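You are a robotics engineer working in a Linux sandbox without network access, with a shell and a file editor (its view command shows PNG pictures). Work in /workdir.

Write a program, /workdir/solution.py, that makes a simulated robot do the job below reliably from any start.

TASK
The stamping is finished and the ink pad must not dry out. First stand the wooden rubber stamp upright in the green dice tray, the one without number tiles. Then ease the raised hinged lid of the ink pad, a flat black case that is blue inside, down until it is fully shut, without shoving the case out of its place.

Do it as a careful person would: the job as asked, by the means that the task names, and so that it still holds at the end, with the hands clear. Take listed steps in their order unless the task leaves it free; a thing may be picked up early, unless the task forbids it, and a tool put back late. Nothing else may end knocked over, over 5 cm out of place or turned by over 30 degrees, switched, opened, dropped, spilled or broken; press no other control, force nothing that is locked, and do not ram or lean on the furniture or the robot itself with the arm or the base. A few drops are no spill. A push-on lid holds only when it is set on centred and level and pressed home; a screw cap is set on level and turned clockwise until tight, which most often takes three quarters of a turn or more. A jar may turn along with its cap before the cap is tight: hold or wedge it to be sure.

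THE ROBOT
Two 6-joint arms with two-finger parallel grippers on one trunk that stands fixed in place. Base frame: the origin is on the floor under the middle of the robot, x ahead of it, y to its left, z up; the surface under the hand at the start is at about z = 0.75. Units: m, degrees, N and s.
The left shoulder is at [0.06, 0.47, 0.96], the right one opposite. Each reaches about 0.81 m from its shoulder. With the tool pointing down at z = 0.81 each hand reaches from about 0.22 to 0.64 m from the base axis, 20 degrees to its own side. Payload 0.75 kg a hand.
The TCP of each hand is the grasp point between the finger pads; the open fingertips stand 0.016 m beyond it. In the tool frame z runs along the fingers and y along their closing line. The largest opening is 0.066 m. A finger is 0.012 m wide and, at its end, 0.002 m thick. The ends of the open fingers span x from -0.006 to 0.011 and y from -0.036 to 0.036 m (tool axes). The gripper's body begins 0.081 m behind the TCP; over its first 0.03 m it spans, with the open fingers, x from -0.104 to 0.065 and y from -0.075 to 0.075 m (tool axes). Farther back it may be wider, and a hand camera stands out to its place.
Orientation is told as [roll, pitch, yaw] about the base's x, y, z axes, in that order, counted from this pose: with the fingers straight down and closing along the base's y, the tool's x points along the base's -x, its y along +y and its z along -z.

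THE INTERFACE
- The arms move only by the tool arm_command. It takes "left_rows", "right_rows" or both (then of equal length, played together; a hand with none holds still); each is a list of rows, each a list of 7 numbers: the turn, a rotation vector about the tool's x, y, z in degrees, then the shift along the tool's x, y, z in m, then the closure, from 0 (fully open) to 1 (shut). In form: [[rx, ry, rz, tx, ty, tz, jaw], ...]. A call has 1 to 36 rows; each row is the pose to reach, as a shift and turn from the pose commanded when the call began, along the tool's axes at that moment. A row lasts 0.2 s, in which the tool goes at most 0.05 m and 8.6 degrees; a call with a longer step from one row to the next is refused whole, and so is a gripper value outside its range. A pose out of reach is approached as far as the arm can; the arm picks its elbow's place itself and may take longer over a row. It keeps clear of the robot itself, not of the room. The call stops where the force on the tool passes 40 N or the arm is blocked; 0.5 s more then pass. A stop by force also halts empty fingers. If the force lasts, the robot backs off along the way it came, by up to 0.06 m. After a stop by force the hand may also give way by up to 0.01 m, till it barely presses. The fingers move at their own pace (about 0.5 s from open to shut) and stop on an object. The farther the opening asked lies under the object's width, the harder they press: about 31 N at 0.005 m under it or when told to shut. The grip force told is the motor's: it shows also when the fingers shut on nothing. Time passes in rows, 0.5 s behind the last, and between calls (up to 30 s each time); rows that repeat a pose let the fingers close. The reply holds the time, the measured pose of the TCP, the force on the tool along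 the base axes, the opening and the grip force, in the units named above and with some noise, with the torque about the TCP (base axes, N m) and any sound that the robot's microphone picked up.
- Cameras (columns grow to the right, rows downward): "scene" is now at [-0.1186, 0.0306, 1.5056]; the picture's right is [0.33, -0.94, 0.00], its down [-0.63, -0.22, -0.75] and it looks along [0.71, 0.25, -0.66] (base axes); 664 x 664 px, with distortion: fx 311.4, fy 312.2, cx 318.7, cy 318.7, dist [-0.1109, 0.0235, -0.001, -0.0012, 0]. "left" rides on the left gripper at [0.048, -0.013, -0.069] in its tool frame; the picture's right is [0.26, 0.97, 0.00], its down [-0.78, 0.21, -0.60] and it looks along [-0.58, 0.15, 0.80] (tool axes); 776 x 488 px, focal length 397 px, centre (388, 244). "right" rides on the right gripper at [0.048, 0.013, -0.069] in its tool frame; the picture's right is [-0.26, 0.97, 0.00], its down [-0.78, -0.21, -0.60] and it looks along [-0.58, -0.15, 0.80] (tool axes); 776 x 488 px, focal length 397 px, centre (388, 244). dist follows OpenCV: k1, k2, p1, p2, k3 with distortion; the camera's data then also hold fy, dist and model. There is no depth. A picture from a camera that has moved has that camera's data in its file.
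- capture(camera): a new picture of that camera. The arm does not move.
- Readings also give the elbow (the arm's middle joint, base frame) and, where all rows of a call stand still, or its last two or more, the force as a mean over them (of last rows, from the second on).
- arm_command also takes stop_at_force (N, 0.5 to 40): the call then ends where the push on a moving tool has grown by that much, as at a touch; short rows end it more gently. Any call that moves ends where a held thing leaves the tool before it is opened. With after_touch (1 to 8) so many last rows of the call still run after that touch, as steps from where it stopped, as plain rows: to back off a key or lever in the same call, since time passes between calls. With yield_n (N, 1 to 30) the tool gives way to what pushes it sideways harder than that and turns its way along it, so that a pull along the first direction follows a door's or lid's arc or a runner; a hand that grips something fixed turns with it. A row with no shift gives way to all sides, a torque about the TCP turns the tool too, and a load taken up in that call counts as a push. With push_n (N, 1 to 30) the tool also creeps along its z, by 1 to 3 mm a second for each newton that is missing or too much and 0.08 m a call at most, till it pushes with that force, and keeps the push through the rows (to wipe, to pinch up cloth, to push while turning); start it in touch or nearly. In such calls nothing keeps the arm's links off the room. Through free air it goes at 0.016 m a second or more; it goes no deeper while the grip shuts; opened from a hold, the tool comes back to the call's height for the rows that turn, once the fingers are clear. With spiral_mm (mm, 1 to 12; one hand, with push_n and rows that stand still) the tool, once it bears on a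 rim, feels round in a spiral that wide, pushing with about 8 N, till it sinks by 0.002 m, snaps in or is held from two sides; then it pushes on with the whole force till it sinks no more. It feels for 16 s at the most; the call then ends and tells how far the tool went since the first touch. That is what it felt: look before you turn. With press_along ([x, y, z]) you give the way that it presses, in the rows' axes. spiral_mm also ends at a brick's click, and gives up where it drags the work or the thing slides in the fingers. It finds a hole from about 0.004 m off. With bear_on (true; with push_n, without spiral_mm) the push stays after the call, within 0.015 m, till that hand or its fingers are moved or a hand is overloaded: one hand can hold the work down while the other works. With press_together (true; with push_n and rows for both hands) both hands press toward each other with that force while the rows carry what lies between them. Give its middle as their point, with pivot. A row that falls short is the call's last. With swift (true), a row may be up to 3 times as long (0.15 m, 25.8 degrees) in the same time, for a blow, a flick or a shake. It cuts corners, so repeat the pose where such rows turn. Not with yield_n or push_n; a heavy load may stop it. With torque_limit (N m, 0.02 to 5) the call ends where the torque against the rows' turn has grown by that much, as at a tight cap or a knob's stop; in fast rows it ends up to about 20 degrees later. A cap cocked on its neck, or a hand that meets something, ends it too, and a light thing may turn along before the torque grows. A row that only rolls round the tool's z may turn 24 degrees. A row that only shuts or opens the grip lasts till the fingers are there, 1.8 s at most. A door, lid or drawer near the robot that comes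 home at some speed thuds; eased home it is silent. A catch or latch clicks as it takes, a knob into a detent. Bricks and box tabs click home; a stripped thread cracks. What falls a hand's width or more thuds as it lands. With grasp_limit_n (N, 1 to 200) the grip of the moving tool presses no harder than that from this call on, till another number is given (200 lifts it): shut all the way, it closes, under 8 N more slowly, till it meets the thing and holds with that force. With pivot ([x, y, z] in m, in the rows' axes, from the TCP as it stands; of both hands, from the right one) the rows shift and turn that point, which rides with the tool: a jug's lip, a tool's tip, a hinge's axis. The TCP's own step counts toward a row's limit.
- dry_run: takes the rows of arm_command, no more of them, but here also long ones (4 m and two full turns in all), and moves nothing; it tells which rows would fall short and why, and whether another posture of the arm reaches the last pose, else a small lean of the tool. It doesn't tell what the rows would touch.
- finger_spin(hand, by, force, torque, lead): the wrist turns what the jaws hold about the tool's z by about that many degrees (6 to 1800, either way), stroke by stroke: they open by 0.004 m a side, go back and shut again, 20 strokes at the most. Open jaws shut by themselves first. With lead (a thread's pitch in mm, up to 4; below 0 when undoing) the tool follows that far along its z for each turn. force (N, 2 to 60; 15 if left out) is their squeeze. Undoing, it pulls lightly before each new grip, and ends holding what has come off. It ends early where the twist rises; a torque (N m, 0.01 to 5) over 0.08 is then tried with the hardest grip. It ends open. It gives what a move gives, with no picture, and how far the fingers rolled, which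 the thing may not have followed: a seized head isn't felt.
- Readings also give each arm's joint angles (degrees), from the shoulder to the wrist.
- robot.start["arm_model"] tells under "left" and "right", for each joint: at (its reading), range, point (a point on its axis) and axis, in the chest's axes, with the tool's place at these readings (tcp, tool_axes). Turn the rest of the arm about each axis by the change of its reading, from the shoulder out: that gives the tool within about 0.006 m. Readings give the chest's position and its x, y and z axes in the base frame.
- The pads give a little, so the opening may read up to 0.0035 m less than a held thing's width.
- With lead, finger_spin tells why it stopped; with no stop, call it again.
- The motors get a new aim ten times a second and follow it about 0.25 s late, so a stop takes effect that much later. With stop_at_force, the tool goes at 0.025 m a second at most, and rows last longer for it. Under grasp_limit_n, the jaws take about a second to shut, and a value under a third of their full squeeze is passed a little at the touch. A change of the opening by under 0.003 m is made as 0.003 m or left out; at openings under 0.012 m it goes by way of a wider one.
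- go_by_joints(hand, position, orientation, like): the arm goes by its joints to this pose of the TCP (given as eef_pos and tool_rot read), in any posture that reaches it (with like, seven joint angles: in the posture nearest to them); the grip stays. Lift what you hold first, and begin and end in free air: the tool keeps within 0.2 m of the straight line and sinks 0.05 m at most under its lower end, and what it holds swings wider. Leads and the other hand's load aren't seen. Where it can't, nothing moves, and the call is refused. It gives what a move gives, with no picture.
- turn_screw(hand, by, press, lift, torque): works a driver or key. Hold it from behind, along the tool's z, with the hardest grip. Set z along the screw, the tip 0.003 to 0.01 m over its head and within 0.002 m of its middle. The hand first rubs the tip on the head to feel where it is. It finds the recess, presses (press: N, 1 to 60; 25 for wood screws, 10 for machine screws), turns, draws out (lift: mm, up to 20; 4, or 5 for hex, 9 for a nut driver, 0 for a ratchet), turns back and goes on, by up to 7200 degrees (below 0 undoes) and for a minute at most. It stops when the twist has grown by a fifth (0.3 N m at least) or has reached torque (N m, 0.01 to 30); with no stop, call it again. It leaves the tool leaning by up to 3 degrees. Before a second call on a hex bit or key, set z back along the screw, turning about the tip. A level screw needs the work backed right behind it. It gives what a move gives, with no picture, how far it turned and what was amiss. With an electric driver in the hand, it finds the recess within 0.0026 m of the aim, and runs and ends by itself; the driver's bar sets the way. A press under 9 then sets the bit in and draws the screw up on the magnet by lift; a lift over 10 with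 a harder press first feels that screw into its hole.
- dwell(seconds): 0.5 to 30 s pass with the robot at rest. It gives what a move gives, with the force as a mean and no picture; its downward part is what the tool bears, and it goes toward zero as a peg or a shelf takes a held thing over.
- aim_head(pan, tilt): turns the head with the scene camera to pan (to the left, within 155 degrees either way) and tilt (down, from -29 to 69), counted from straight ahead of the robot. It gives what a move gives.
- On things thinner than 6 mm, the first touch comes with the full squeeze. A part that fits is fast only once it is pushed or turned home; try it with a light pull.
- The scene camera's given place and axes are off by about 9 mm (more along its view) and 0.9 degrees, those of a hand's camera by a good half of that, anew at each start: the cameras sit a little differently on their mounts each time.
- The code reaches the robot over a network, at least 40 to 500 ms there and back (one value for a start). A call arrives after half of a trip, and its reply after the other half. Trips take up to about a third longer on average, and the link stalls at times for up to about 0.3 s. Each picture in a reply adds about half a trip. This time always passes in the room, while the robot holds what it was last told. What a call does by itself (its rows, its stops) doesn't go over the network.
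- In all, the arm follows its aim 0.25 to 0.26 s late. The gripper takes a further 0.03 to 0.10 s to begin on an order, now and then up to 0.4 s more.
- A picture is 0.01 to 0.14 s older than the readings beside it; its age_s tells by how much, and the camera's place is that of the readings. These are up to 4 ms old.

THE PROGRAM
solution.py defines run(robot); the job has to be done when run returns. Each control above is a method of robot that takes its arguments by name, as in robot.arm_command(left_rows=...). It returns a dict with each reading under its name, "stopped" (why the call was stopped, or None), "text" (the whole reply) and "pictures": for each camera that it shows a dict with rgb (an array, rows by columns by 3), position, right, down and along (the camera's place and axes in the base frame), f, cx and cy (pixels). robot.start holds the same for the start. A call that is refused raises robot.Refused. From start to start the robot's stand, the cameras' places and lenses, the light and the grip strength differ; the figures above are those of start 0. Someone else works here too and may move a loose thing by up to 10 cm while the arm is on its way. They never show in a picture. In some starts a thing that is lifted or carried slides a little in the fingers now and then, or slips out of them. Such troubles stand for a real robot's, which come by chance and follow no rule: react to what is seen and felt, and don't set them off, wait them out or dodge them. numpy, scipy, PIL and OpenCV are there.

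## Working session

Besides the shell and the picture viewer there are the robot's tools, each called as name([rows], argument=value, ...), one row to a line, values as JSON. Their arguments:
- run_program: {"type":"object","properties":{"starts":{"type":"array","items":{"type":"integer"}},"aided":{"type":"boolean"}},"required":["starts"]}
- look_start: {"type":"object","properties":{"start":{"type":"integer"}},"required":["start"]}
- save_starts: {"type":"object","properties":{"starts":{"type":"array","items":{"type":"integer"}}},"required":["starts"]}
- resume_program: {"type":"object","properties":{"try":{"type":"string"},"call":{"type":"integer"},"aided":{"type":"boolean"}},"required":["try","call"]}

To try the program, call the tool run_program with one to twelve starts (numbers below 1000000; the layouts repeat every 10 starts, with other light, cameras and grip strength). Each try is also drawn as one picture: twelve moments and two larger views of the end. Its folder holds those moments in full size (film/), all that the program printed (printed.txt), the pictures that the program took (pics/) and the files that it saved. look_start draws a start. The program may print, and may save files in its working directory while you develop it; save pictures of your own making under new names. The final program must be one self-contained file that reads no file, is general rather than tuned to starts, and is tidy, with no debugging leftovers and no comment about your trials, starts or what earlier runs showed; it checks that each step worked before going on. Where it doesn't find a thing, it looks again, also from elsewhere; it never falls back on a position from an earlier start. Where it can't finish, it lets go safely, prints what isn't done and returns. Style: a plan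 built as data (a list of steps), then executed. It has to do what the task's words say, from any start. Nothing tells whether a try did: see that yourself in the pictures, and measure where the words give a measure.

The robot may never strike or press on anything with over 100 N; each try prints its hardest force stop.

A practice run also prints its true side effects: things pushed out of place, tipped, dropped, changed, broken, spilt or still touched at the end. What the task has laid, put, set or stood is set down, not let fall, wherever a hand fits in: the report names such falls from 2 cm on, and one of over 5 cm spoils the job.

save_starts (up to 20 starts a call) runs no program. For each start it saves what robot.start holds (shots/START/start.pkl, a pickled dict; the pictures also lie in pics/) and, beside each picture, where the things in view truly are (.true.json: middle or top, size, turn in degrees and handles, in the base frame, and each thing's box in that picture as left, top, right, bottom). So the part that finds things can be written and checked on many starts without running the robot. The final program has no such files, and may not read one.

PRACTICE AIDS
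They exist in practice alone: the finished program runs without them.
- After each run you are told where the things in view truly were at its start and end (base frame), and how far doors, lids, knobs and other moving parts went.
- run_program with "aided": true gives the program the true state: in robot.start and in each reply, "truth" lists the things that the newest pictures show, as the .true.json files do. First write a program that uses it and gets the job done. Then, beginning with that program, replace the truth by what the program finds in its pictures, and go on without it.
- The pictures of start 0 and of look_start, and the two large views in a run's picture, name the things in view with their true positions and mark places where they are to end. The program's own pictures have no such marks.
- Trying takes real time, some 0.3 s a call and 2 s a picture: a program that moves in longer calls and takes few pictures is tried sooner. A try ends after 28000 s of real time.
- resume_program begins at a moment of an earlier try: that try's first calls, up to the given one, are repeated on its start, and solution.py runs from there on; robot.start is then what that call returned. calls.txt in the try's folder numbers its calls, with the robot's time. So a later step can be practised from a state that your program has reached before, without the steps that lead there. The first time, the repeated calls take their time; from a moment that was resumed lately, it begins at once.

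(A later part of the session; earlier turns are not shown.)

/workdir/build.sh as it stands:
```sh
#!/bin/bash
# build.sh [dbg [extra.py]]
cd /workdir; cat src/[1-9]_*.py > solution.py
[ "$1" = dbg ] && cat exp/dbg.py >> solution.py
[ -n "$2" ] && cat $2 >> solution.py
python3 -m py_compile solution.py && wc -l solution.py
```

```bash
cd /workdir && cat src/6_plan.py exp/dbg.py
```

```text
# ---------------------------------------------------------------- the plan

@dataclass(frozen=True)
class Step:
    name: str
    action: object  # raises Trouble where its own check fails
    back_to: str = ""  # the step to go on from after trouble; by default this one
    unless: object = bool  # tells when the step is not needed; by default it always is


def make_plan(job):
    return [
        Step("move the arms out of the view", job.spread_arms),
        Step("find the ink pad", job.spot_pad),
        Step("calibrate the hand camera", job.calibrate),
        Step("measure the ink pad", job.measure_pad),
        Step("find the tray", job.find_tray),
        Step("find the stamp", job.find_stamp, unless=job.holds_stamp),
        Step("grip the stamp", job.grip_stamp, "find the stamp", unless=job.holds_stamp),
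        Step("carry the stamp over the tray", job.carry_stamp, "find the tray"),
        Step("stand the stamp in the tray", job.set_stamp_down, "find the tray"),
        Step("see that the stamp stands in the tray", job.check_stamp, "find the tray"),
        Step("find the lid", job.find_pad),
        Step("put a finger on each side of the lid", job.straddle_lid, "find the lid", unless=job.lid_is_down),
        Step("tip the lid onto the lower finger", job.tip_lid, "find the lid", unless=job.lid_is_down),
        Step("ease the lid down", job.lower_lid, "find the lid", unless=job.lid_is_down),
        Step("see that the lid is shut", job.check_lid, "find the lid"),
        Step("move the hand clear", job.withdraw),
    ]


def attempt(name, action, troubles):
    try:
        action()
    except troubles as trouble:
        print(f"Could not {name}: {trouble}")
        return False
    return True


def execute(plan, recover, troubles, setbacks=8):
    """Run the steps, going back after trouble; returns the names of those that are left undone."""
    names = [step.name for step in plan]
    position = 0
    while position < len(plan) and setbacks >= 0:
        step = plan[position]
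        if step.unless() or attempt(step.name, step.action, troubles):
            position += 1
        else:
            position, setbacks = names.index(step.back_to or step.name), setbacks - 1
            attempt("get clear", recover, troubles)
    return names[position:]


def run(robot):
    job = Job(robot)
    troubles = (Trouble, robot.Refused)
    undone = execute(make_plan(job), job.withdraw, troubles)
    if undone:
        attempt("let go safely", job.give_up, troubles)
        print("Not done: " + "; ".join(undone))
    else:
        print("The stamp stands in the tray and the ink pad is shut.")


# ======== debugging wrapper (practice only)
import pickle, sys, traceback
np.set_printoptions(precision=1, suppress=True, linewidth=160)
LOG = []; OUT = []; NOW = {'truth': {}, 'step': '', 'clock': 0}
def say(*a): OUT.append(' '.join(map(str, a)))
def T(name): return NOW['truth'].get(name, {})
class Spy:
    def __init__(s, robot): s.r = robot; s.Refused = robot.Refused; s.start = robot.start; s.keep('start', {}, robot.start)
    def keep(s, name, kw, rep):
        for t in rep.get('truth') or []:
            n = t['name'] + ('top' if 'top' in t else ''); old = NOW['truth'].get(n)
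            if old and n in ('dice tray', 'ink pad') and np.abs(np.subtract(old['centre'], t['centre'])).max() > .004: print('# MOVED', NOW['step'], n, old['centre'], t['centre'], t['yaw'])
            if old and n == 'rubber stamp' and not NOW.get('job', lambda: None)() and np.abs(np.subtract(old['centre'], t['centre'])).max() > .006: print('# stamp', NOW['step'], t['centre'], t['yaw'], t['tilt'])
            NOW['truth'][n] = t
        NOW['clock'] = rep.get('clock', NOW['clock'])
        rep = dict(rep); rep['pictures'] = {k: dict(v, rgb=cv2.imencode('.png', v['rgb'], [cv2.IMWRITE_PNG_COMPRESSION, 1])[1]) for k, v in rep.get('pictures', {}).items()}
        LOG.append(('call', NOW['step'], name, kw, rep))
        if rep.get('heard'): (say if globals().get('QUIET') else print)('# heard', NOW['step'], rep['heard'], NOW['clock'])
        if name == 'arm_command' and NOW.get('job', lambda: None)(): say('    held', NOW['clock'], T('rubber stamp').get('centre'), T('rubber stamp').get('tilt'), T('rubber stamp').get('yaw'), rep['right_eef_pos'], rep['right_gripper_width'], rep.get('right_mean force'))
    def __getattr__(s, name):
        def call(**kw):
            rep = getattr(s.r, name)(**kw); s.keep(name, kw, rep); return rep
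        return call
_best_of = best_of
def best_of(matches, support, count):
    b = _best_of(matches, support, count); who = sys._getframe(1).f_code.co_name
    m = b or max(matches, key=lambda m: m.support, default=None)
    if m:
        t = T('rubber stamp').get('handles', [None])[0] if 'stamp' in who else T('ink pad').get('centre') and np.add(T('ink pad')['centre'], [0, 0, .003])
        say(' ', who, 'OK' if b else 'FAIL', 'sup %.2f n %d' % (m.support, m.count), 'off', None if t is None else (m.pose.place - t) * 1e3, 'rot', turn_vector(m.pose.axes), 'skew', turn_vector(m.skew), 'lid %.1f' % m.pose.lid, T('ink pad lid').get('now'), 'others', [round(x.support, 2) for x in matches])
        LOG.append(('fit', NOW['step'], who, dict(place=m.pose.place, axes=m.pose.axes, lid=m.pose.lid, skew=m.skew, support=m.support, count=m.count, ok=bool(b)), None))
    return b
_nudge = Arm.nudge
def nudge(s, goal, speed):
    _nudge(s, goal, speed); e = goal.twist_to(s.pose); j = NOW['J']; extra = ''
    if 'lid' in NOW['step']:
        side = 1 if j.pad.axes[0, 0] > 0 else -1
        tip = j.pad.local(s.pose.carry(FINGERTIP - side * Y * s.read('gripper_width') / 2)) - HINGE
        extra = 'tip %.1f %.1f lid %s pad %s %s' % (-tip[1] * 1e3, tip[2] * 1e3, T('ink pad lid').get('now'), T('ink pad').get('centre'), T('ink pad').get('yaw'))
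    say('    nudge', len(LOG), '%.1f' % NOW['clock'], e[:3] * 1e3, e[3:], 'sh %.2f %.2f el %.2f %.2f' % (s.leads[1][1], s.leads[-1][1], s.leads[1][3], s.leads[-1][3]), extra)
Arm.nudge = nudge
_make_plan = make_plan
def make_plan(job):
    NOW['job'] = lambda: job.held; NOW['J'] = job
    def wrap(step):
        def action():
            NOW['step'] = step.name; say('==', step.name, NOW['clock'], T('rubber stamp').get('centre'), T('rubber stamp').get('tilt'))
            try: step.action()
            except Trouble as e: say('TROUBLE', e); raise
            finally:
                if step.name == 'find the tray' and job.tray: say('  tray', job.tray.place * 1e3, turn_vector(job.tray.axes), T('dice traytop').get('top'))
                if 'calibrate' in step.name:
                    a = job.arm; say('  mount', (a.mount.place - a.told_mount.place) * 1e3, a.cast * 100)
                    LOG.append(('cal', '', '', dict(mount=(a.mount.place, a.mount.axes), told=(a.told_mount.place, a.told_mount.axes), cast=a.cast), None))
        return replace(step, action=action)
    return [wrap(s) for s in _make_plan(job)]
_run = run
def run(robot):
    try: _run(Spy(robot))
    except Exception: print(traceback.format_exc()[-900:])
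    finally:
        pickle.dump(LOG, open('log2.pkl', 'wb')); open('dbg.txt', 'w').write('\n'.join(OUT) + '\n')
```

```bash
cd /workdir && ./build.sh dbg
```

```text
1047 solution.py
```

run_program(starts=[31,32,33,34,35,36,37,38], aided=true)

```text
start 31: the program ran to its end; ended at 437 s after 155 calls; force stops 0; side effects: none; picture: runs/023_start31/film.png
truly, at the start (base frame, m): rubber stamp middle [0.32, -0.09, 0.801], turned 0.0 degrees; dice tray top [0.35, 0.12, 0.756], turned -2.0 degrees; ink pad lid middle [0.32, -0.036, 0.792], turned to 111.3 degrees (shut 0.0, open 150.0); dice tray middle [0.35, 0.12, 0.769], turned 0.0 degrees; ink pad middle [0.32, -0.09, 0.756], turned 0.0 degrees; blue die middle [0.611, 0.127, 0.759], turned -83.0 degrees; blue die middle [0.612, 0.108, 0.759], turned -86.0 degrees; pen cap middle [0.601, 0.224, 0.756], turned 77.0 degrees; folded card leaf middle [0.601, 0.253, 0.764], turned to 0.6 degrees (shut -50.0, open 120.0); folded card middle [0.608, 0.251, 0.75], turned -104.0 degrees; dice tower middle [0.33, -0.56, 0.865], turned -90.0 degrees; black sketch pen middle [0.609, 0.281, 0.755], turned 77.0 degrees; card box right tab middle [0.674, -0.156, 0.76], turned to 80.0 degrees (shut 90.0, open 95.0); card box tongue middle [0.694, -0.136, 0.769], turned to -7.0 degrees (shut 0.0, open 95.0); card box flap middle [0.693, -0.135, 0.758], turned to 37.0 degrees (shut 0.0, open 90.0)
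truly, at the end (base frame, m): rubber stamp middle [0.38, 0.144, 0.795], turned 6.0 degrees; dice tray top [0.35, 0.12, 0.756], turned -2.0 degrees; ink pad lid middle [0.32, -0.089, 0.764], turned to -0.0 degrees (shut 0.0, open 150.0); ink pad middle [0.32, -0.089, 0.756], turned 0.0 degrees; dice tray middle [0.35, 0.12, 0.769], turned 0.0 degrees; blue die middle [0.612, 0.108, 0.759], turned -86.0 degrees; blue die middle [0.611, 0.127, 0.759], turned -83.0 degrees; card box right tab middle [0.674, -0.156, 0.76], turned to 80.0 degrees (shut 90.0, open 95.0); card box tongue middle [0.694, -0.136, 0.769], turned to -7.0 degrees (shut 0.0, open 95.0)
truly, parts that move: ink pad lid turns from 0 (shut) to 150 (open) degrees: 111.3 at the start, -0 to 111.3 on the way, -0 at the end; folded card leaf turns from -50 (shut) to 120 (open) degrees: 0.6 at the start, 0.6 to 0.6 on the way, 0.6 at the end; card box right tab turns from 90 (shut) to 95 (open) degrees: 80 at the start, 80 to 80 on the way, 80 at the end; card box tongue turns from 0 (shut) to 95 (open) degrees: -7 at the start, -7 to -7 on the way, -7 at the end; card box flap turns from 0 (shut) to 90 (open) degrees: 37 at the start, 37 to 37 on the way, 37 at the end
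# heard ease the lid down thud 297.3
The stamp stands in the tray and the ink pad is shut.

start 32: the program ran to its end; ended at 473 s after 154 calls; force stops 0; side effects: none; picture: runs/023_start32/film.png
truly, at the start (base frame, m): rubber stamp middle [0.37, -0.14, 0.801], turned 0.0 degrees; dice tray top [0.4, 0.07, 0.756], turned -2.0 degrees; ink pad lid middle [0.37, -0.086, 0.792], turned to 111.3 degrees (shut 0.0, open 150.0); dice tray middle [0.4, 0.07, 0.769], turned 0.0 degrees; ink pad middle [0.37, -0.14, 0.756], turned 0.0 degrees; blue die middle [0.662, 0.058, 0.759], turned -86.0 degrees; blue die middle [0.661, 0.077, 0.759], turned -83.0 degrees; dice tower middle [0.38, -0.61, 0.865], turned -90.0 degrees; pen cap middle [0.65, 0.174, 0.756], turned 77.0 degrees; folded card leaf middle [0.651, 0.203, 0.764], turned to 0.6 degrees (shut -50.0, open 120.0); card box right tab middle [0.724, -0.206, 0.76], turned to 80.0 degrees (shut 90.0, open 95.0); folded card middle [0.658, 0.201, 0.75], turned -104.0 degrees
truly, at the end (base frame, m): rubber stamp middle [0.423, 0.092, 0.795], turned 10.0 degrees; dice tray top [0.4, 0.07, 0.756], turned -2.0 degrees; ink pad lid middle [0.37, -0.139, 0.764], turned to -0.0 degrees (shut 0.0, open 150.0); ink pad middle [0.37, -0.139, 0.756], turned 0.0 degrees; dice tray middle [0.4, 0.07, 0.769], turned 0.0 degrees; blue die middle [0.662, 0.058, 0.759], turned -86.0 degrees; blue die middle [0.661, 0.077, 0.759], turned -83.0 degrees; card box right tab middle [0.724, -0.206, 0.76], turned to 80.0 degrees (shut 90.0, open 95.0); card box tongue middle [0.744, -0.186, 0.769], turned to -7.0 degrees (shut 0.0, open 95.0); card box flap middle [0.743, -0.185, 0.758], turned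 to 37.0 degrees (shut 0.0, open 90.0)
truly, parts that move: ink pad lid turns from 0 (shut) to 150 (open) degrees: 111.3 at the start, -0 to 111.4 on the way, -0 at the end; folded card leaf turns from -50 (shut) to 120 (open) degrees: 0.6 at the start, 0.6 to 0.6 on the way, 0.6 at the end; card box right tab turns from 90 (shut) to 95 (open) degrees: 80 at the start, 80 to 80 on the way, 80 at the end; card box tongue turns from 0 (shut) to 95 (open) degrees: -7 at the start, -7 to -7 on the way, -7 at the end; card box flap turns from 0 (shut) to 90 (open) degrees: 37 at the start, 37 to 37 on the way, 37 at the end
The stamp stands in the tray and the ink pad is shut.

start 33: the program ran to its end; ended at 479 s after 154 calls; force stops 0; side effects: none; picture: runs/023_start33/film.png
truly, at the start (base frame, m): rubber stamp middle [0.37, -0.09, 0.801], turned 0.0 degrees; dice tray top [0.4, 0.12, 0.756], turned -2.0 degrees; ink pad lid middle [0.37, -0.036, 0.792], turned to 111.3 degrees (shut 0.0, open 150.0); dice tray middle [0.4, 0.12, 0.769], turned 0.0 degrees; ink pad middle [0.37, -0.09, 0.756], turned 0.0 degrees; blue die middle [0.662, 0.108, 0.759], turned -86.0 degrees; blue die middle [0.661, 0.127, 0.759], turned -83.0 degrees; pen cap middle [0.651, 0.224, 0.756], turned 77.0 degrees; folded card leaf middle [0.651, 0.253, 0.764], turned to 0.6 degrees (shut -50.0, open 120.0); dice tower middle [0.38, -0.56, 0.865], turned -90.0 degrees; folded card middle [0.658, 0.251, 0.75], turned -104.0 degrees; card box right tab middle [0.724, -0.156, 0.76], turned to 80.0 degrees (shut 90.0, open 95.0); black sketch pen middle [0.659, 0.281, 0.755], turned 77.0 degrees; card box tongue middle [0.744, -0.136, 0.769], turned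 to -7.0 degrees (shut 0.0, open 95.0); card box flap middle [0.743, -0.135, 0.758], turned to 37.0 degrees (shut 0.0, open 90.0)
truly, at the end (base frame, m): rubber stamp middle [0.414, 0.125, 0.795], turned 8.0 degrees; dice tray top [0.4, 0.12, 0.756], turned -2.0 degrees; ink pad lid middle [0.37, -0.089, 0.764], turned to -0.0 degrees (shut 0.0, open 150.0); ink pad middle [0.37, -0.089, 0.756], turned 1.0 degrees; dice tray middle [0.4, 0.12, 0.769], turned 0.0 degrees; blue die middle [0.662, 0.108, 0.759], turned -86.0 degrees; blue die middle [0.661, 0.127, 0.759], turned -83.0 degrees; card box right tab middle [0.724, -0.156, 0.76], turned to 80.0 degrees (shut 90.0, open 95.0); card box tongue middle [0.744, -0.136, 0.769], turned to -7.0 degrees (shut 0.0, open 95.0); card box flap middle [0.743, -0.135, 0.758], turned to 37.0 degrees (shut 0.0, open 90.0)
truly, parts that move: ink pad lid turns from 0 (shut) to 150 (open) degrees: 111.3 at the start, -0 to 111.3 on the way, -0 at the end; folded card leaf turns from -50 (shut) to 120 (open) degrees: 0.6 at the start, 0.6 to 0.6 on the way, 0.6 at the end; card box right tab turns from 90 (shut) to 95 (open) degrees: 80 at the start, 80 to 80 on the way, 80 at the end; card box tongue turns from 0 (shut) to 95 (open) degrees: -7 at the start, -7 to -7 on the way, -7 at the end; card box flap turns from 0 (shut) to 90 (open) degrees: 37 at the start, 37 to 37 on the way, 37 at the end
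The stamp stands in the tray and the ink pad is shut.

start 34: the program ran to its end; ended at 461 s after 155 calls; force stops 0; side effects: none; picture: runs/023_start34/film.png
truly, at the start (base frame, m): rubber stamp middle [0.37, -0.04, 0.801], turned 0.0 degrees; dice tray top [0.4, 0.17, 0.756], turned -2.0 degrees; ink pad lid middle [0.37, 0.014, 0.792], turned to 111.3 degrees (shut 0.0, open 150.0); ink pad middle [0.37, -0.04, 0.756], turned 0.0 degrees; dice tray middle [0.4, 0.17, 0.769], turned 0.0 degrees; dice tower middle [0.38, -0.51, 0.865], turned -90.0 degrees; card box right tab middle [0.724, -0.106, 0.76], turned to 80.0 degrees (shut 90.0, open 95.0); card box tongue middle [0.744, -0.086, 0.769], turned to -7.0 degrees (shut 0.0, open 95.0); card box flap middle [0.743, -0.085, 0.758], turned to 37.0 degrees (shut 0.0, open 90.0); blue die middle [0.662, 0.158, 0.759], turned -86.0 degrees; blue die middle [0.661, 0.177, 0.759], turned -83.0 degrees; pen cap middle [0.651, 0.274, 0.756], turned 77.0 degrees; folded card leaf middle [0.651, 0.303, 0.764], turned to 0.6 degrees (shut -50.0, open 120.0); card box middle [0.774, -0.127, 0.76], turned -144.0 degrees
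truly, at the end (base frame, m): rubber stamp middle [0.362, 0.156, 0.795], turned 6.0 degrees; dice tray top [0.4, 0.17, 0.756], turned -2.0 degrees; ink pad lid middle [0.371, -0.039, 0.764], turned to -0.0 degrees (shut 0.0, open 150.0); ink pad middle [0.371, -0.038, 0.756], turned 1.0 degrees; dice tray middle [0.4, 0.17, 0.769], turned 0.0 degrees; blue die middle [0.662, 0.158, 0.759], turned -86.0 degrees; blue die middle [0.661, 0.177, 0.759], turned -83.0 degrees; card box right tab middle [0.724, -0.106, 0.76], turned to 80.0 degrees (shut 90.0, open 95.0); card box tongue middle [0.744, -0.086, 0.769], turned to -7.0 degrees (shut 0.0, open 95.0); card box flap middle [0.743, -0.085, 0.758], turned to 37.0 degrees (shut 0.0, open 90.0)
truly, parts that move: ink pad lid turns from 0 (shut) to 150 (open) degrees: 111.3 at the start, -0 to 111.3 on the way, -0 at the end; card box right tab turns from 90 (shut) to 95 (open) degrees: 80 at the start, 80 to 80 on the way, 80 at the end; card box tongue turns from 0 (shut) to 95 (open) degrees: -7 at the start, -7 to -7 on the way, -7 at the end; card box flap turns from 0 (shut) to 90 (open) degrees: 37 at the start, 37 to 37 on the way, 37 at the end; folded card leaf turns from -50 (shut) to 120 (open) degrees: 0.6 at the start, 0.6 to 0.6 on the way, 0.6 at the end
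The stamp stands in the tray and the ink pad is shut.

start 35: the program ran to its end; ended at 467 s after 162 calls; force stops 0; side effects: none; picture: runs/023_start35/film.png
truly, at the start (base frame, m): rubber stamp middle [0.32, -0.09, 0.801], turned 0.0 degrees; dice tray top [0.35, 0.12, 0.756], turned -2.0 degrees; ink pad lid middle [0.32, -0.036, 0.792], turned to 111.3 degrees (shut 0.0, open 150.0); ink pad middle [0.32, -0.09, 0.756], turned 0.0 degrees; dice tray middle [0.35, 0.12, 0.769], turned 0.0 degrees; dice tower middle [0.33, -0.56, 0.865], turned -90.0 degrees; card box right tab middle [0.674, -0.156, 0.76], turned to 80.0 degrees (shut 90.0, open 95.0); card box tongue middle [0.694, -0.136, 0.769], turned to -7.0 degrees (shut 0.0, open 95.0); card box flap middle [0.693, -0.135, 0.758], turned to 37.0 degrees (shut 0.0, open 90.0); card box middle [0.724, -0.177, 0.76], turned -144.0 degrees; blue die middle [0.611, 0.127, 0.759], turned -82.0 degrees; blue die middle [0.612, 0.108, 0.759], turned -85.0 degrees; pen cap middle [0.6, 0.224, 0.756], turned 77.0 degrees; folded card leaf middle [0.601, 0.253, 0.764], turned to 0.6 degrees (shut -50.0, open 120.0); folded card middle [0.608, 0.251, 0.75], turned -104.0 degrees; black sketch pen middle [0.609, 0.281, 0.755], turned 77.0 degrees
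truly, at the end (base frame, m): rubber stamp middle [0.382, 0.125, 0.795], turned 8.0 degrees; dice tray top [0.35, 0.12, 0.756], turned -2.0 degrees; ink pad lid middle [0.32, -0.088, 0.764], turned to -0.0 degrees (shut 0.0, open 150.0); ink pad middle [0.32, -0.088, 0.756], turned 0.0 degrees; dice tray middle [0.35, 0.12, 0.769], turned 0.0 degrees; blue die middle [0.612, 0.108, 0.759], turned -85.0 degrees; blue die middle [0.611, 0.127, 0.759], turned -82.0 degrees; card box right tab middle [0.674, -0.156, 0.76], turned to 80.0 degrees (shut 90.0, open 95.0); card box tongue middle [0.694, -0.136, 0.769], turned to -7.0 degrees (shut 0.0, open 95.0); card box flap middle [0.693, -0.135, 0.758], turned to 37.0 degrees (shut 0.0, open 90.0)
truly, parts that move: ink pad lid turns from 0 (shut) to 150 (open) degrees: 111.3 at the start, -0 to 111.3 on the way, -0 at the end; card box right tab turns from 90 (shut) to 95 (open) degrees: 80 at the start, 80 to 80 on the way, 80 at the end; card box tongue turns from 0 (shut) to 95 (open) degrees: -7 at the start, -7 to -7 on the way, -7 at the end; card box flap turns from 0 (shut) to 90 (open) degrees: 37 at the start, 37 to 37 on the way, 37 at the end; folded card leaf turns from -50 (shut) to 120 (open) degrees: 0.6 at the start, 0.6 to 0.6 on the way, 0.6 at the end
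The stamp stands in the tray and the ink pad is shut.

start 36: the program ran to its end; ended at 424 s after 153 calls; force stops 0; side effects: none; picture: runs/023_start36/film.png
truly, at the start (base frame, m): rubber stamp middle [0.37, -0.14, 0.801], turned 0.0 degrees; dice tray top [0.4, 0.07, 0.756], turned -2.0 degrees; ink pad lid middle [0.37, -0.086, 0.792], turned to 111.3 degrees (shut 0.0, open 150.0); dice tray middle [0.4, 0.07, 0.769], turned 0.0 degrees; ink pad middle [0.37, -0.14, 0.756], turned 0.0 degrees; dice tower middle [0.38, -0.61, 0.865], turned -90.0 degrees; blue die middle [0.662, 0.058, 0.759], turned -85.0 degrees; blue die middle [0.661, 0.077, 0.759], turned -82.0 degrees; pen cap middle [0.65, 0.174, 0.756], turned 77.0 degrees; folded card leaf middle [0.651, 0.203, 0.764], turned to 0.6 degrees (shut -50.0, open 120.0); coin middle [0.435, -0.722, 0.751], turned -10.0 degrees; card box tongue middle [0.744, -0.186, 0.769], turned to -7.0 degrees (shut 0.0, open 95.0); folded card middle [0.658, 0.201, 0.75], turned -104.0 degrees; card box flap middle [0.743, -0.185, 0.758], turned to 37.0 degrees (shut 0.0, open 90.0); sand glass middle [0.5, -0.77, 0.812], turned -90.0 degrees; card box middle [0.774, -0.227, 0.76], turned -144.0 degrees
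truly, at the end (base frame, m): rubber stamp middle [0.432, 0.077, 0.795], turned 12.0 degrees; dice tray top [0.4, 0.07, 0.756], turned -2.0 degrees; ink pad lid middle [0.37, -0.139, 0.764], turned to -0.0 degrees (shut 0.0, open 150.0); ink pad middle [0.37, -0.138, 0.756], turned 0.0 degrees; dice tray middle [0.4, 0.07, 0.769], turned 0.0 degrees; blue die middle [0.662, 0.058, 0.759], turned -85.0 degrees; blue die middle [0.661, 0.077, 0.759], turned -82.0 degrees; card box right tab middle [0.724, -0.206, 0.76], turned to 80.0 degrees (shut 90.0, open 95.0); card box tongue middle [0.744, -0.186, 0.769], turned to -7.0 degrees (shut 0.0, open 95.0); card box flap middle [0.743, -0.185, 0.758], turned to 37.0 degrees (shut 0.0, open 90.0)
truly, parts that move: ink pad lid turns from 0 (shut) to 150 (open) degrees: 111.3 at the start, -0 to 111.3 on the way, -0 at the end; folded card leaf turns from -50 (shut) to 120 (open) degrees: 0.6 at the start, 0.6 to 0.6 on the way, 0.6 at the end; card box tongue turns from 0 (shut) to 95 (open) degrees: -7 at the start, -7 to -7 on the way, -7 at the end; card box flap turns from 0 (shut) to 90 (open) degrees: 37 at the start, 37 to 37 on the way, 37 at the end; dice cage turns from 0 (shut) to 180 (open) degrees: 0 at the start, 0 to 0 on the way, 0 at the end; card box right tab turns from 90 (shut) to 95 (open) degrees: 80 at the start, 80 to 80 on the way, 80 at the end
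The stamp stands in the tray and the ink pad is shut.

start 37: the program ran to its end; ended at 428 s after 152 calls; force stops 0; side effects: none; picture: runs/023_start37/film.png
truly, at the start (base frame, m): rubber stamp middle [0.37, -0.09, 0.801], turned 0.0 degrees; dice tray top [0.4, 0.12, 0.756], turned -2.0 degrees; ink pad lid middle [0.37, -0.036, 0.792], turned to 111.3 degrees (shut 0.0, open 150.0); dice tray middle [0.4, 0.12, 0.769], turned 0.0 degrees; ink pad middle [0.37, -0.09, 0.756], turned 0.0 degrees; blue die middle [0.661, 0.127, 0.759], turned -83.0 degrees; pen cap middle [0.651, 0.224, 0.756], turned 77.0 degrees; blue die middle [0.662, 0.108, 0.759], turned -86.0 degrees; folded card leaf middle [0.651, 0.253, 0.764], turned to 0.6 degrees (shut -50.0, open 120.0); folded card middle [0.658, 0.251, 0.75], turned -104.0 degrees; black sketch pen middle [0.659, 0.281, 0.755], turned 77.0 degrees; dice tower middle [0.38, -0.56, 0.865], turned -90.0 degrees; playing card middle [0.757, 0.116, 0.771], turned -83.0 degrees; playing card middle [0.756, 0.116, 0.77], turned -83.0 degrees; playing card middle [0.757, 0.116, 0.771], turned -83.0 degrees; playing card middle [0.756, 0.116, 0.769], turned -83.0 degrees
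truly, at the end (base frame, m): rubber stamp middle [0.417, 0.116, 0.795], turned 10.0 degrees; dice tray top [0.4, 0.12, 0.756], turned -2.0 degrees; ink pad lid middle [0.37, -0.089, 0.764], turned to -0.0 degrees (shut 0.0, open 150.0); ink pad middle [0.37, -0.088, 0.756], turned 1.0 degrees; dice tray middle [0.4, 0.12, 0.769], turned 0.0 degrees; blue die middle [0.662, 0.108, 0.759], turned -86.0 degrees; blue die middle [0.661, 0.127, 0.759], turned -83.0 degrees; card box right tab middle [0.724, -0.156, 0.76], turned to 80.0 degrees (shut 90.0, open 95.0); card box tongue middle [0.744, -0.136, 0.769], turned to -7.0 degrees (shut 0.0, open 95.0); card box flap middle [0.743, -0.135, 0.758], turned to 37.0 degrees (shut 0.0, open 90.0)
truly, parts that move: ink pad lid turns from 0 (shut) to 150 (open) degrees: 111.3 at the start, -0 to 111.4 on the way, -0 at the end; folded card leaf turns from -50 (shut) to 120 (open) degrees: 0.6 at the start, 0.6 to 0.6 on the way, 0.6 at the end; card box right tab turns from 90 (shut) to 95 (open) degrees: 80 at the start, 80 to 80 on the way, 80 at the end; card box tongue turns from 0 (shut) to 95 (open) degrees: -7 at the start, -7 to -7 on the way, -7 at the end; card box flap turns from 0 (shut) to 90 (open) degrees: 37 at the start, 37 to 37 on the way, 37 at the end
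The stamp stands in the tray and the ink pad is shut.

start 38: the program ran to its end; ended at 452 s after 161 calls; force stops 0; side effects: none; picture: runs/023_start38/film.png
truly, at the start (base frame, m): rubber stamp middle [0.37, -0.04, 0.801], turned 0.0 degrees; dice tray top [0.4, 0.17, 0.756], turned -2.0 degrees; ink pad lid middle [0.37, 0.014, 0.792], turned to 111.3 degrees (shut 0.0, open 150.0); dice tray middle [0.4, 0.17, 0.769], turned 0.0 degrees; ink pad middle [0.37, -0.04, 0.756], turned 0.0 degrees; blue die middle [0.661, 0.177, 0.759], turned -82.0 degrees; blue die middle [0.662, 0.158, 0.759], turned -85.0 degrees; pen cap middle [0.65, 0.274, 0.756], turned 77.0 degrees; folded card leaf middle [0.651, 0.303, 0.764], turned to 0.6 degrees (shut -50.0, open 120.0); folded card middle [0.658, 0.301, 0.75], turned -104.0 degrees; card box right tab middle [0.724, -0.106, 0.76], turned to 80.0 degrees (shut 90.0, open 95.0); black sketch pen middle [0.659, 0.331, 0.755], turned 77.0 degrees; dice tower middle [0.38, -0.51, 0.865], turned -90.0 degrees; card box tongue middle [0.744, -0.086, 0.769], turned to -7.0 degrees (shut 0.0, open 95.0); card box flap middle [0.743, -0.085, 0.758], turned to 37.0 degrees (shut 0.0, open 90.0); playing card middle [0.757, 0.166, 0.771], turned -83.0 degrees
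truly, at the end (base frame, m): rubber stamp middle [0.358, 0.149, 0.795], turned 7.0 degrees; dice tray top [0.4, 0.17, 0.756], turned -2.0 degrees; ink pad lid middle [0.37, -0.039, 0.764], turned to -0.0 degrees (shut 0.0, open 150.0); ink pad middle [0.37, -0.038, 0.756], turned 0.0 degrees; dice tray middle [0.4, 0.17, 0.769], turned 0.0 degrees; blue die middle [0.662, 0.158, 0.759], turned -85.0 degrees; blue die middle [0.661, 0.177, 0.759], turned -82.0 degrees; card box right tab middle [0.724, -0.106, 0.76], turned to 80.0 degrees (shut 90.0, open 95.0); card box tongue middle [0.744, -0.086, 0.769], turned to -7.0 degrees (shut 0.0, open 95.0); card box flap middle [0.743, -0.085, 0.758], turned to 37.0 degrees (shut 0.0, open 90.0)
truly, parts that move: ink pad lid turns from 0 (shut) to 150 (open) degrees: 111.3 at the start, -0 to 111.3 on the way, -0 at the end; folded card leaf turns from -50 (shut) to 120 (open) degrees: 0.6 at the start, 0.6 to 0.6 on the way, 0.6 at the end; card box right tab turns from 90 (shut) to 95 (open) degrees: 80 at the start, 80 to 80 on the way, 80 at the end; card box tongue turns from 0 (shut) to 95 (open) degrees: -7 at the start, -7 to -7 on the way, -7 at the end; card box flap turns from 0 (shut) to 90 (open) degrees: 37 at the start, 37 to 37 on the way, 37 at the end
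The stamp stands in the tray and the ink pad is shut.
```

```bash
cd /workdir; cat a19.py; python3 a19.py 023 31 2>&1 | tail -60; grep -n "ease the lid" -A25 runs/023_start31/dbg.txt | cut -c1-230
```

```text
exec(open('exp/off.py').read()); exec(open('src/4_arm.py').read())
import glob
np.set_printoptions(precision=1, suppress=True, linewidth=200, sign=' ')
for d in sorted(glob.glob(f'runs/{sys.argv[1]}_start*')):
    L=load2(d.split('/')[1]); pad=None; out=[]
    class R: start=L[0][4]
    arm=Arm(R,'right')
    for i,(kind,step,name,kw,rep) in enumerate(L):
        if kind=='fit' and 'pad' in name and kw['ok']: pad=Pose(kw['place'],kw['axes']); arm.skew=kw['skew']; out=[] if 'ease' in step else out
        if kind=='call' and name=='arm_command' and 'right_rows' in kw and 'ease' in step:
            arm.reading=rep
            t=pad.local(arm.pose.carry(np.array([.004,0,.019])-Y*arm.read('gripper_width')/2))-HINGE
            lid=[x for x in rep['truth'] if x['name']=='ink pad lid']
            out.append('%d(%.1f,%.1f:%s)%s'%(len(kw['right_rows']),-t[1]*1e3,t[2]*1e3,lid and lid[0]['now'],'*' if rep.get('heard') else ''))
            if rep.get('heard'): txt=rep['text']
    print(d,' '.join(out[:int(sys.argv[2]) if len(sys.argv)>2 else 4]))
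try: print([l for l in txt.split('\n') if 'thud' in l])
except NameError: pass
runs/023_start31 25(72.8,8.3:9.2) 25(73.4,7.7:8.4) 25(73.7,7.2:7.6) 25(73.9,6.8:7.0) 25(74.2,6.3:6.3) 25(74.8,5.9:5.8) 25(74.6,5.7:5.4) 25(74.6,5.5:5.2) 25(74.6,5.2:4.7) 25(74.9,4.8:4.2) 25(75.2,4.5:3.8) 25(75.0,4.3:3.6) 25(74.8,4.1:3.5) 25(75.0,3.6:2.9) 25(75.3,3.3:2.4) 25(75.4,3.1:-0.0)* 25(75.5,2.7:-0.0) 25(75.5,2.5:-0.0) 25(75.5,2.2:-0.0) 25(75.6,2.1:-0.0) 25(75.5,1.9:-0.0) 25(75.6,1.6:-0.0) 25(75.9,0.9:-0.0) 25(75.7,0.7:-0.0) 25(75.6,0.4:-0.0) 25(75.8,0.0:-0.0) 25(76.2,-0.3:-0.0) 25(76.1,-0.3:-0.0) 25(76.0,-0.6:-0.0) 25(76.0,-0.8:-0.0) 25(76.0,-1.3:-0.0)
runs/023_start32 25(72.4,9.1:9.9) 25(73.2,8.1:8.8) 25(73.7,7.6:7.5) 25(73.9,6.7:6.8) 25(74.2,6.2:6.1) 25(74.4,5.8:5.7) 25(74.5,5.1:5.4) 25(74.6,4.7:4.6) 25(74.9,4.5:4.1) 25(75.1,4.1:3.6) 25(75.2,3.5:3.1) 25(75.3,3.4:2.9) 25(75.2,3.5:2.7) 25(75.1,3.3:2.5) 25(75.4,2.9:2.0) 25(75.5,2.7:1.7) 25(75.5,2.6:1.5) 25(75.3,2.4:1.3) 25(75.7,1.8:0.7) 25(75.8,1.5:0.3) 25(75.8,1.3:-0.0) 25(75.8,1.3:-0.0) 25(75.9,1.1:-0.0) 25(76.0,0.8:-0.0) 25(76.5,0.3:-0.0) 25(76.2,0.1:-0.0) 25(75.7,0.2:-0.0) 25(75.9,-0.4:-0.0) 25(75.9,-0.8:-0.0) 25(76.4,-1.2:-0.0) 25(76.5,-1.5:-0.0)
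runs/023_start33 25(72.6,9.0:9.6) 25(73.0,8.4:9.0) 25(73.4,7.6:7.9) 25(73.8,7.1:7.3) 25(73.9,6.6:6.7) 25(73.8,6.2:6.2) 25(74.2,5.7:5.5) 25(74.4,5.2:4.9) 25(74.9,4.4:4.2) 25(74.4,4.5:4.0) 25(74.7,4.1:3.4) 25(75.0,3.7:2.9) 25(75.2,3.3:2.3) 25(75.5,2.7:1.5) 25(75.8,2.4:0.9) 25(75.6,2.5:0.5) 25(75.7,2.2:0.2) 25(76.0,1.8:-0.0) 25(75.8,1.7:-0.0) 25(75.6,1.3:-0.0) 25(76.1,0.8:-0.0) 25(76.2,0.4:-0.0) 25(76.0,0.2:-0.0) 25(75.7,0.0:-0.0) 25(75.6,-0.3:-0.0) 25(75.7,-0.5:-0.0) 25(75.9,-0.8:-0.0) 25(76.0,-1.1:-0.0) 25(76.1,-1.6:-0.0) 25(76.2,-2.1:-0.0) 25(76.4,-2.5:-0.0)
runs/023_start34 25(72.5,7.9:10.2) 25(73.0,6.9:9.1) 25(73.1,6.4:8.7) 25(73.5,5.9:7.9) 25(74.0,5.1:6.9) 25(74.6,4.6:5.8) 25(74.9,4.2:5.2) 25(74.9,4.2:4.7) 25(75.0,4.0:4.4) 25(74.8,3.9:4.4) 25(74.9,3.6:4.1) 25(75.2,3.0:3.5) 25(75.6,2.6:2.6) 25(75.4,2.6:2.5) 25(75.6,2.3:2.2) 25(76.0,2.0:1.6) 25(76.1,1.8:1.2) 25(76.2,1.5:0.8) 25(76.2,1.3:0.7) 25(76.0,1.2:0.6) 25(76.0,0.9:0.4) 25(75.7,0.8:0.4) 25(75.5,0.5:0.1) 25(75.9,0.0:-0.0) 25(76.1,-0.4:-0.0) 25(76.0,-0.8:-0.0) 25(76.0,-1.0:-0.0) 25(75.8,-1.2:-0.0) 25(75.4,-1.3:-0.0) 25(75.8,-1.6:-0.0) 25(75.9,-1.9:-0.0)
runs/023_start35 25(73.1,8.9:8.4) 25(73.4,8.4:7.7) 25(73.6,7.9:7.1) 25(73.7,7.3:6.6) 25(73.9,6.8:6.1) 25(74.0,6.4:5.4) 25(73.9,5.9:4.9) 25(74.8,5.3:4.0) 25(75.1,4.8:3.4) 25(75.0,4.6:2.8) 25(75.0,4.3:2.6) 25(75.4,3.6:1.7) 25(75.5,3.3:1.1) 25(75.6,3.1:0.6) 25(75.9,2.6:-0.0) 25(76.0,2.2:-0.0) 25(75.9,2.0:-0.0) 25(75.9,1.7:-0.0) 25(75.5,1.5:-0.0) 25(75.3,1.3:-0.0) 25(75.3,0.8:-0.0) 25(75.3,0.6:-0.0) 25(75.3,0.3:-0.0) 25(76.0,-0.3:-0.0) 25(76.1,-0.6:-0.0) 25(76.0,-1.0:-0.0) 25(75.8,-1.1:-0.0) 25(75.8,-1.3:-0.0) 25(75.7,-1.5:-0.0) 25(76.1,-1.7:-0.0) 25(76.4,-2.0:-0.0)
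runs/023_start36 25(72.1,8.2:9.6) 25(73.1,7.9:8.2) 25(73.2,7.2:7.5) 25(73.7,6.6:6.7) 25(73.7,6.1:5.9) 25(74.0,5.3:5.1) 25(74.1,4.9:4.7) 25(73.9,4.7:4.6) 25(74.4,4.2:3.6) 25(74.7,3.9:3.1) 25(74.9,3.5:2.5) 25(75.3,3.0:1.7) 25(75.5,2.6:1.1) 25(75.9,2.4:0.6) 25(75.8,2.2:0.5) 25(75.8,1.9:0.1) 25(75.4,1.7:0.1) 25(75.6,1.4:-0.0) 25(75.5,1.0:-0.0) 25(75.5,0.6:-0.0) 25(75.8,0.2:-0.0) 25(75.7,0.0:-0.0) 25(75.9,-0.3:-0.0) 25(76.0,-0.6:-0.0) 25(75.8,-0.8:-0.0) 25(75.7,-1.0:-0.0) 25(76.0,-1.1:-0.0) 25(76.0,-1.4:-0.0) 25(76.2,-1.6:-0.0) 25(76.2,-2.2:-0.0) 25(76.1,-2.4:-0.0)
runs/023_start37 25(72.0,9.4:9.2) 25(72.8,8.4:8.0) 25(73.9,7.4:6.5) 25(74.5,6.9:5.3) 25(74.7,6.6:4.6) 25(74.5,6.2:4.3) 25(74.8,5.5:3.6) 25(75.2,4.8:2.6) 25(75.2,4.5:2.3) 25(75.4,4.2:2.0) 25(75.3,4.0:1.6) 25(75.4,3.4:0.5) 25(75.4,3.3:0.4) 25(75.9,2.8:-0.0) 25(76.1,2.3:-0.0) 25(76.0,2.1:-0.0) 25(75.6,2.0:-0.0) 25(75.7,1.3:-0.0) 25(75.6,1.1:-0.0) 25(75.5,0.7:-0.0) 25(75.7,0.2:-0.0) 25(76.0,-0.1:-0.0) 25(76.0,-0.3:-0.0) 25(76.1,-0.7:-0.0) 25(76.2,-1.0:-0.0) 25(75.9,-1.2:-0.0) 25(75.9,-1.4:-0.0) 25(75.9,-1.6:-0.0) 25(76.4,-1.9:-0.0) 25(76.4,-2.7:-0.0) 25(76.4,-2.9:-0.0)
runs/023_start38 25(72.8,8.6:10.0) 25(73.5,7.6:8.7) 25(73.7,7.2:8.0) 25(73.7,6.8:7.8) 25(74.1,6.1:7.1) 25(74.5,5.7:6.3) 25(74.6,5.4:5.7) 25(74.6,5.1:5.4) 25(74.9,4.7:5.1) 25(75.1,4.2:4.5) 25(75.6,3.7:3.8) 25(75.4,3.4:3.4) 25(75.4,2.6:2.5) 25(75.6,2.3:2.1) 25(75.4,2.3:2.0) 25(75.8,1.8:1.4) 25(76.0,1.3:0.8) 25(76.1,0.7:0.1) 25(76.0,0.6:-0.0) 25(75.9,0.5:-0.0) 25(75.8,0.5:0.0) 25(75.7,0.4:-0.0) 25(75.9,-0.0:-0.0) 25(75.8,-0.3:-0.0) 25(76.0,-0.4:-0.0) 25(75.9,-0.7:-0.0) 25(76.3,-1.1:-0.0) 25(76.7,-1.5:-0.0) 25(76.6,-1.7:-0.0) 25(76.9,-2.1:-0.0) 25(76.7,-2.2:-0.0)
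['heard: thud']
74:== ease the lid down 170.3 [0.38, 0.144, 0.795] 0
75-  track_pad OK sup 0.90 n 197 off [-0.  -0.5 -4.5] rot [ 0.   0.  -0.2] skew [ 3.8 -2.9  0.1] lid 22.2 23.3 others [0.89, 0.9, 0.9, 0.9, 0.9]
76-    nudge 113 179.4 [-0.   0.8  0.6] [ 0.1 -0.2  0. ] sh 0.54 -1.24 el 0.68 -0.16 tip 64.7 17.7 lid 20.7 pad [0.32, -0.09, 0.756] 0.0
77-  track_pad OK sup 0.82 n 183 off [-0.7 -0.2 -4. ] rot [ 0.   0.  -0.2] skew [ 3.9 -3.   0. ] lid 19.4 20.7 others [0.82, 0.82, 0.82, 0.82, 0.82]
78-  track_pad OK sup 0.67 n 142 off [-1.5 -0.6 -3.1] rot [ 0.   0.  -0.2] skew [ 3.8 -3.   0.1] lid 14.1 14.9 others [0.67, 0.67, 0.67, 0.67, 0.67]
79-  track_pad OK sup 0.68 n 144 off [-1.4 -0.4 -3. ] rot [ 0.   0.  -0.2] skew [ 3.7 -2.9  0.3] lid 10.8 11.4 others [0.67, 0.67, 0.67, 0.68, 0.68]
80-    nudge 162 418.5 [-0.4 -0.4 -1.9] [-0.   0.2  0.2] sh 0.54 -1.54 el 0.70 -0.16 tip 84.5 -5.1 lid -0.0 pad [0.32, -0.089, 0.756] 0.0
81-    nudge 163 421.3 [2.4 1.4 1. ] [ 0.2 -0.4 -0.1] sh 0.54 -1.57 el 0.88 -0.16 tip 93.0 10.9 lid -0.0 pad [0.32, -0.089, 0.756] 0.0
82-    nudge 164 424.0 [0.9 0.1 1.2] [ 0.2 -0.4 -0. ] sh 0.54 -1.34 el 0.79 -0.16 tip 104.3 26.1 lid -0.0 pad [0.32, -0.089, 0.756] 0.0
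83-== see that the lid is shut 426.0 [0.38, 0.144, 0.795] 0
84-  locate_pad OK sup 0.98 n 202 off [  9.  -22.4  -5.2] rot [ 0.   0.  -0.3] skew [-1.2 -1.8  1.8] lid 4.3 -0.0 others [0.98, 0.98, 0.98, 0.98]
85-== move the hand clear 431.9 [0.38, 0.144, 0.795] 0
```

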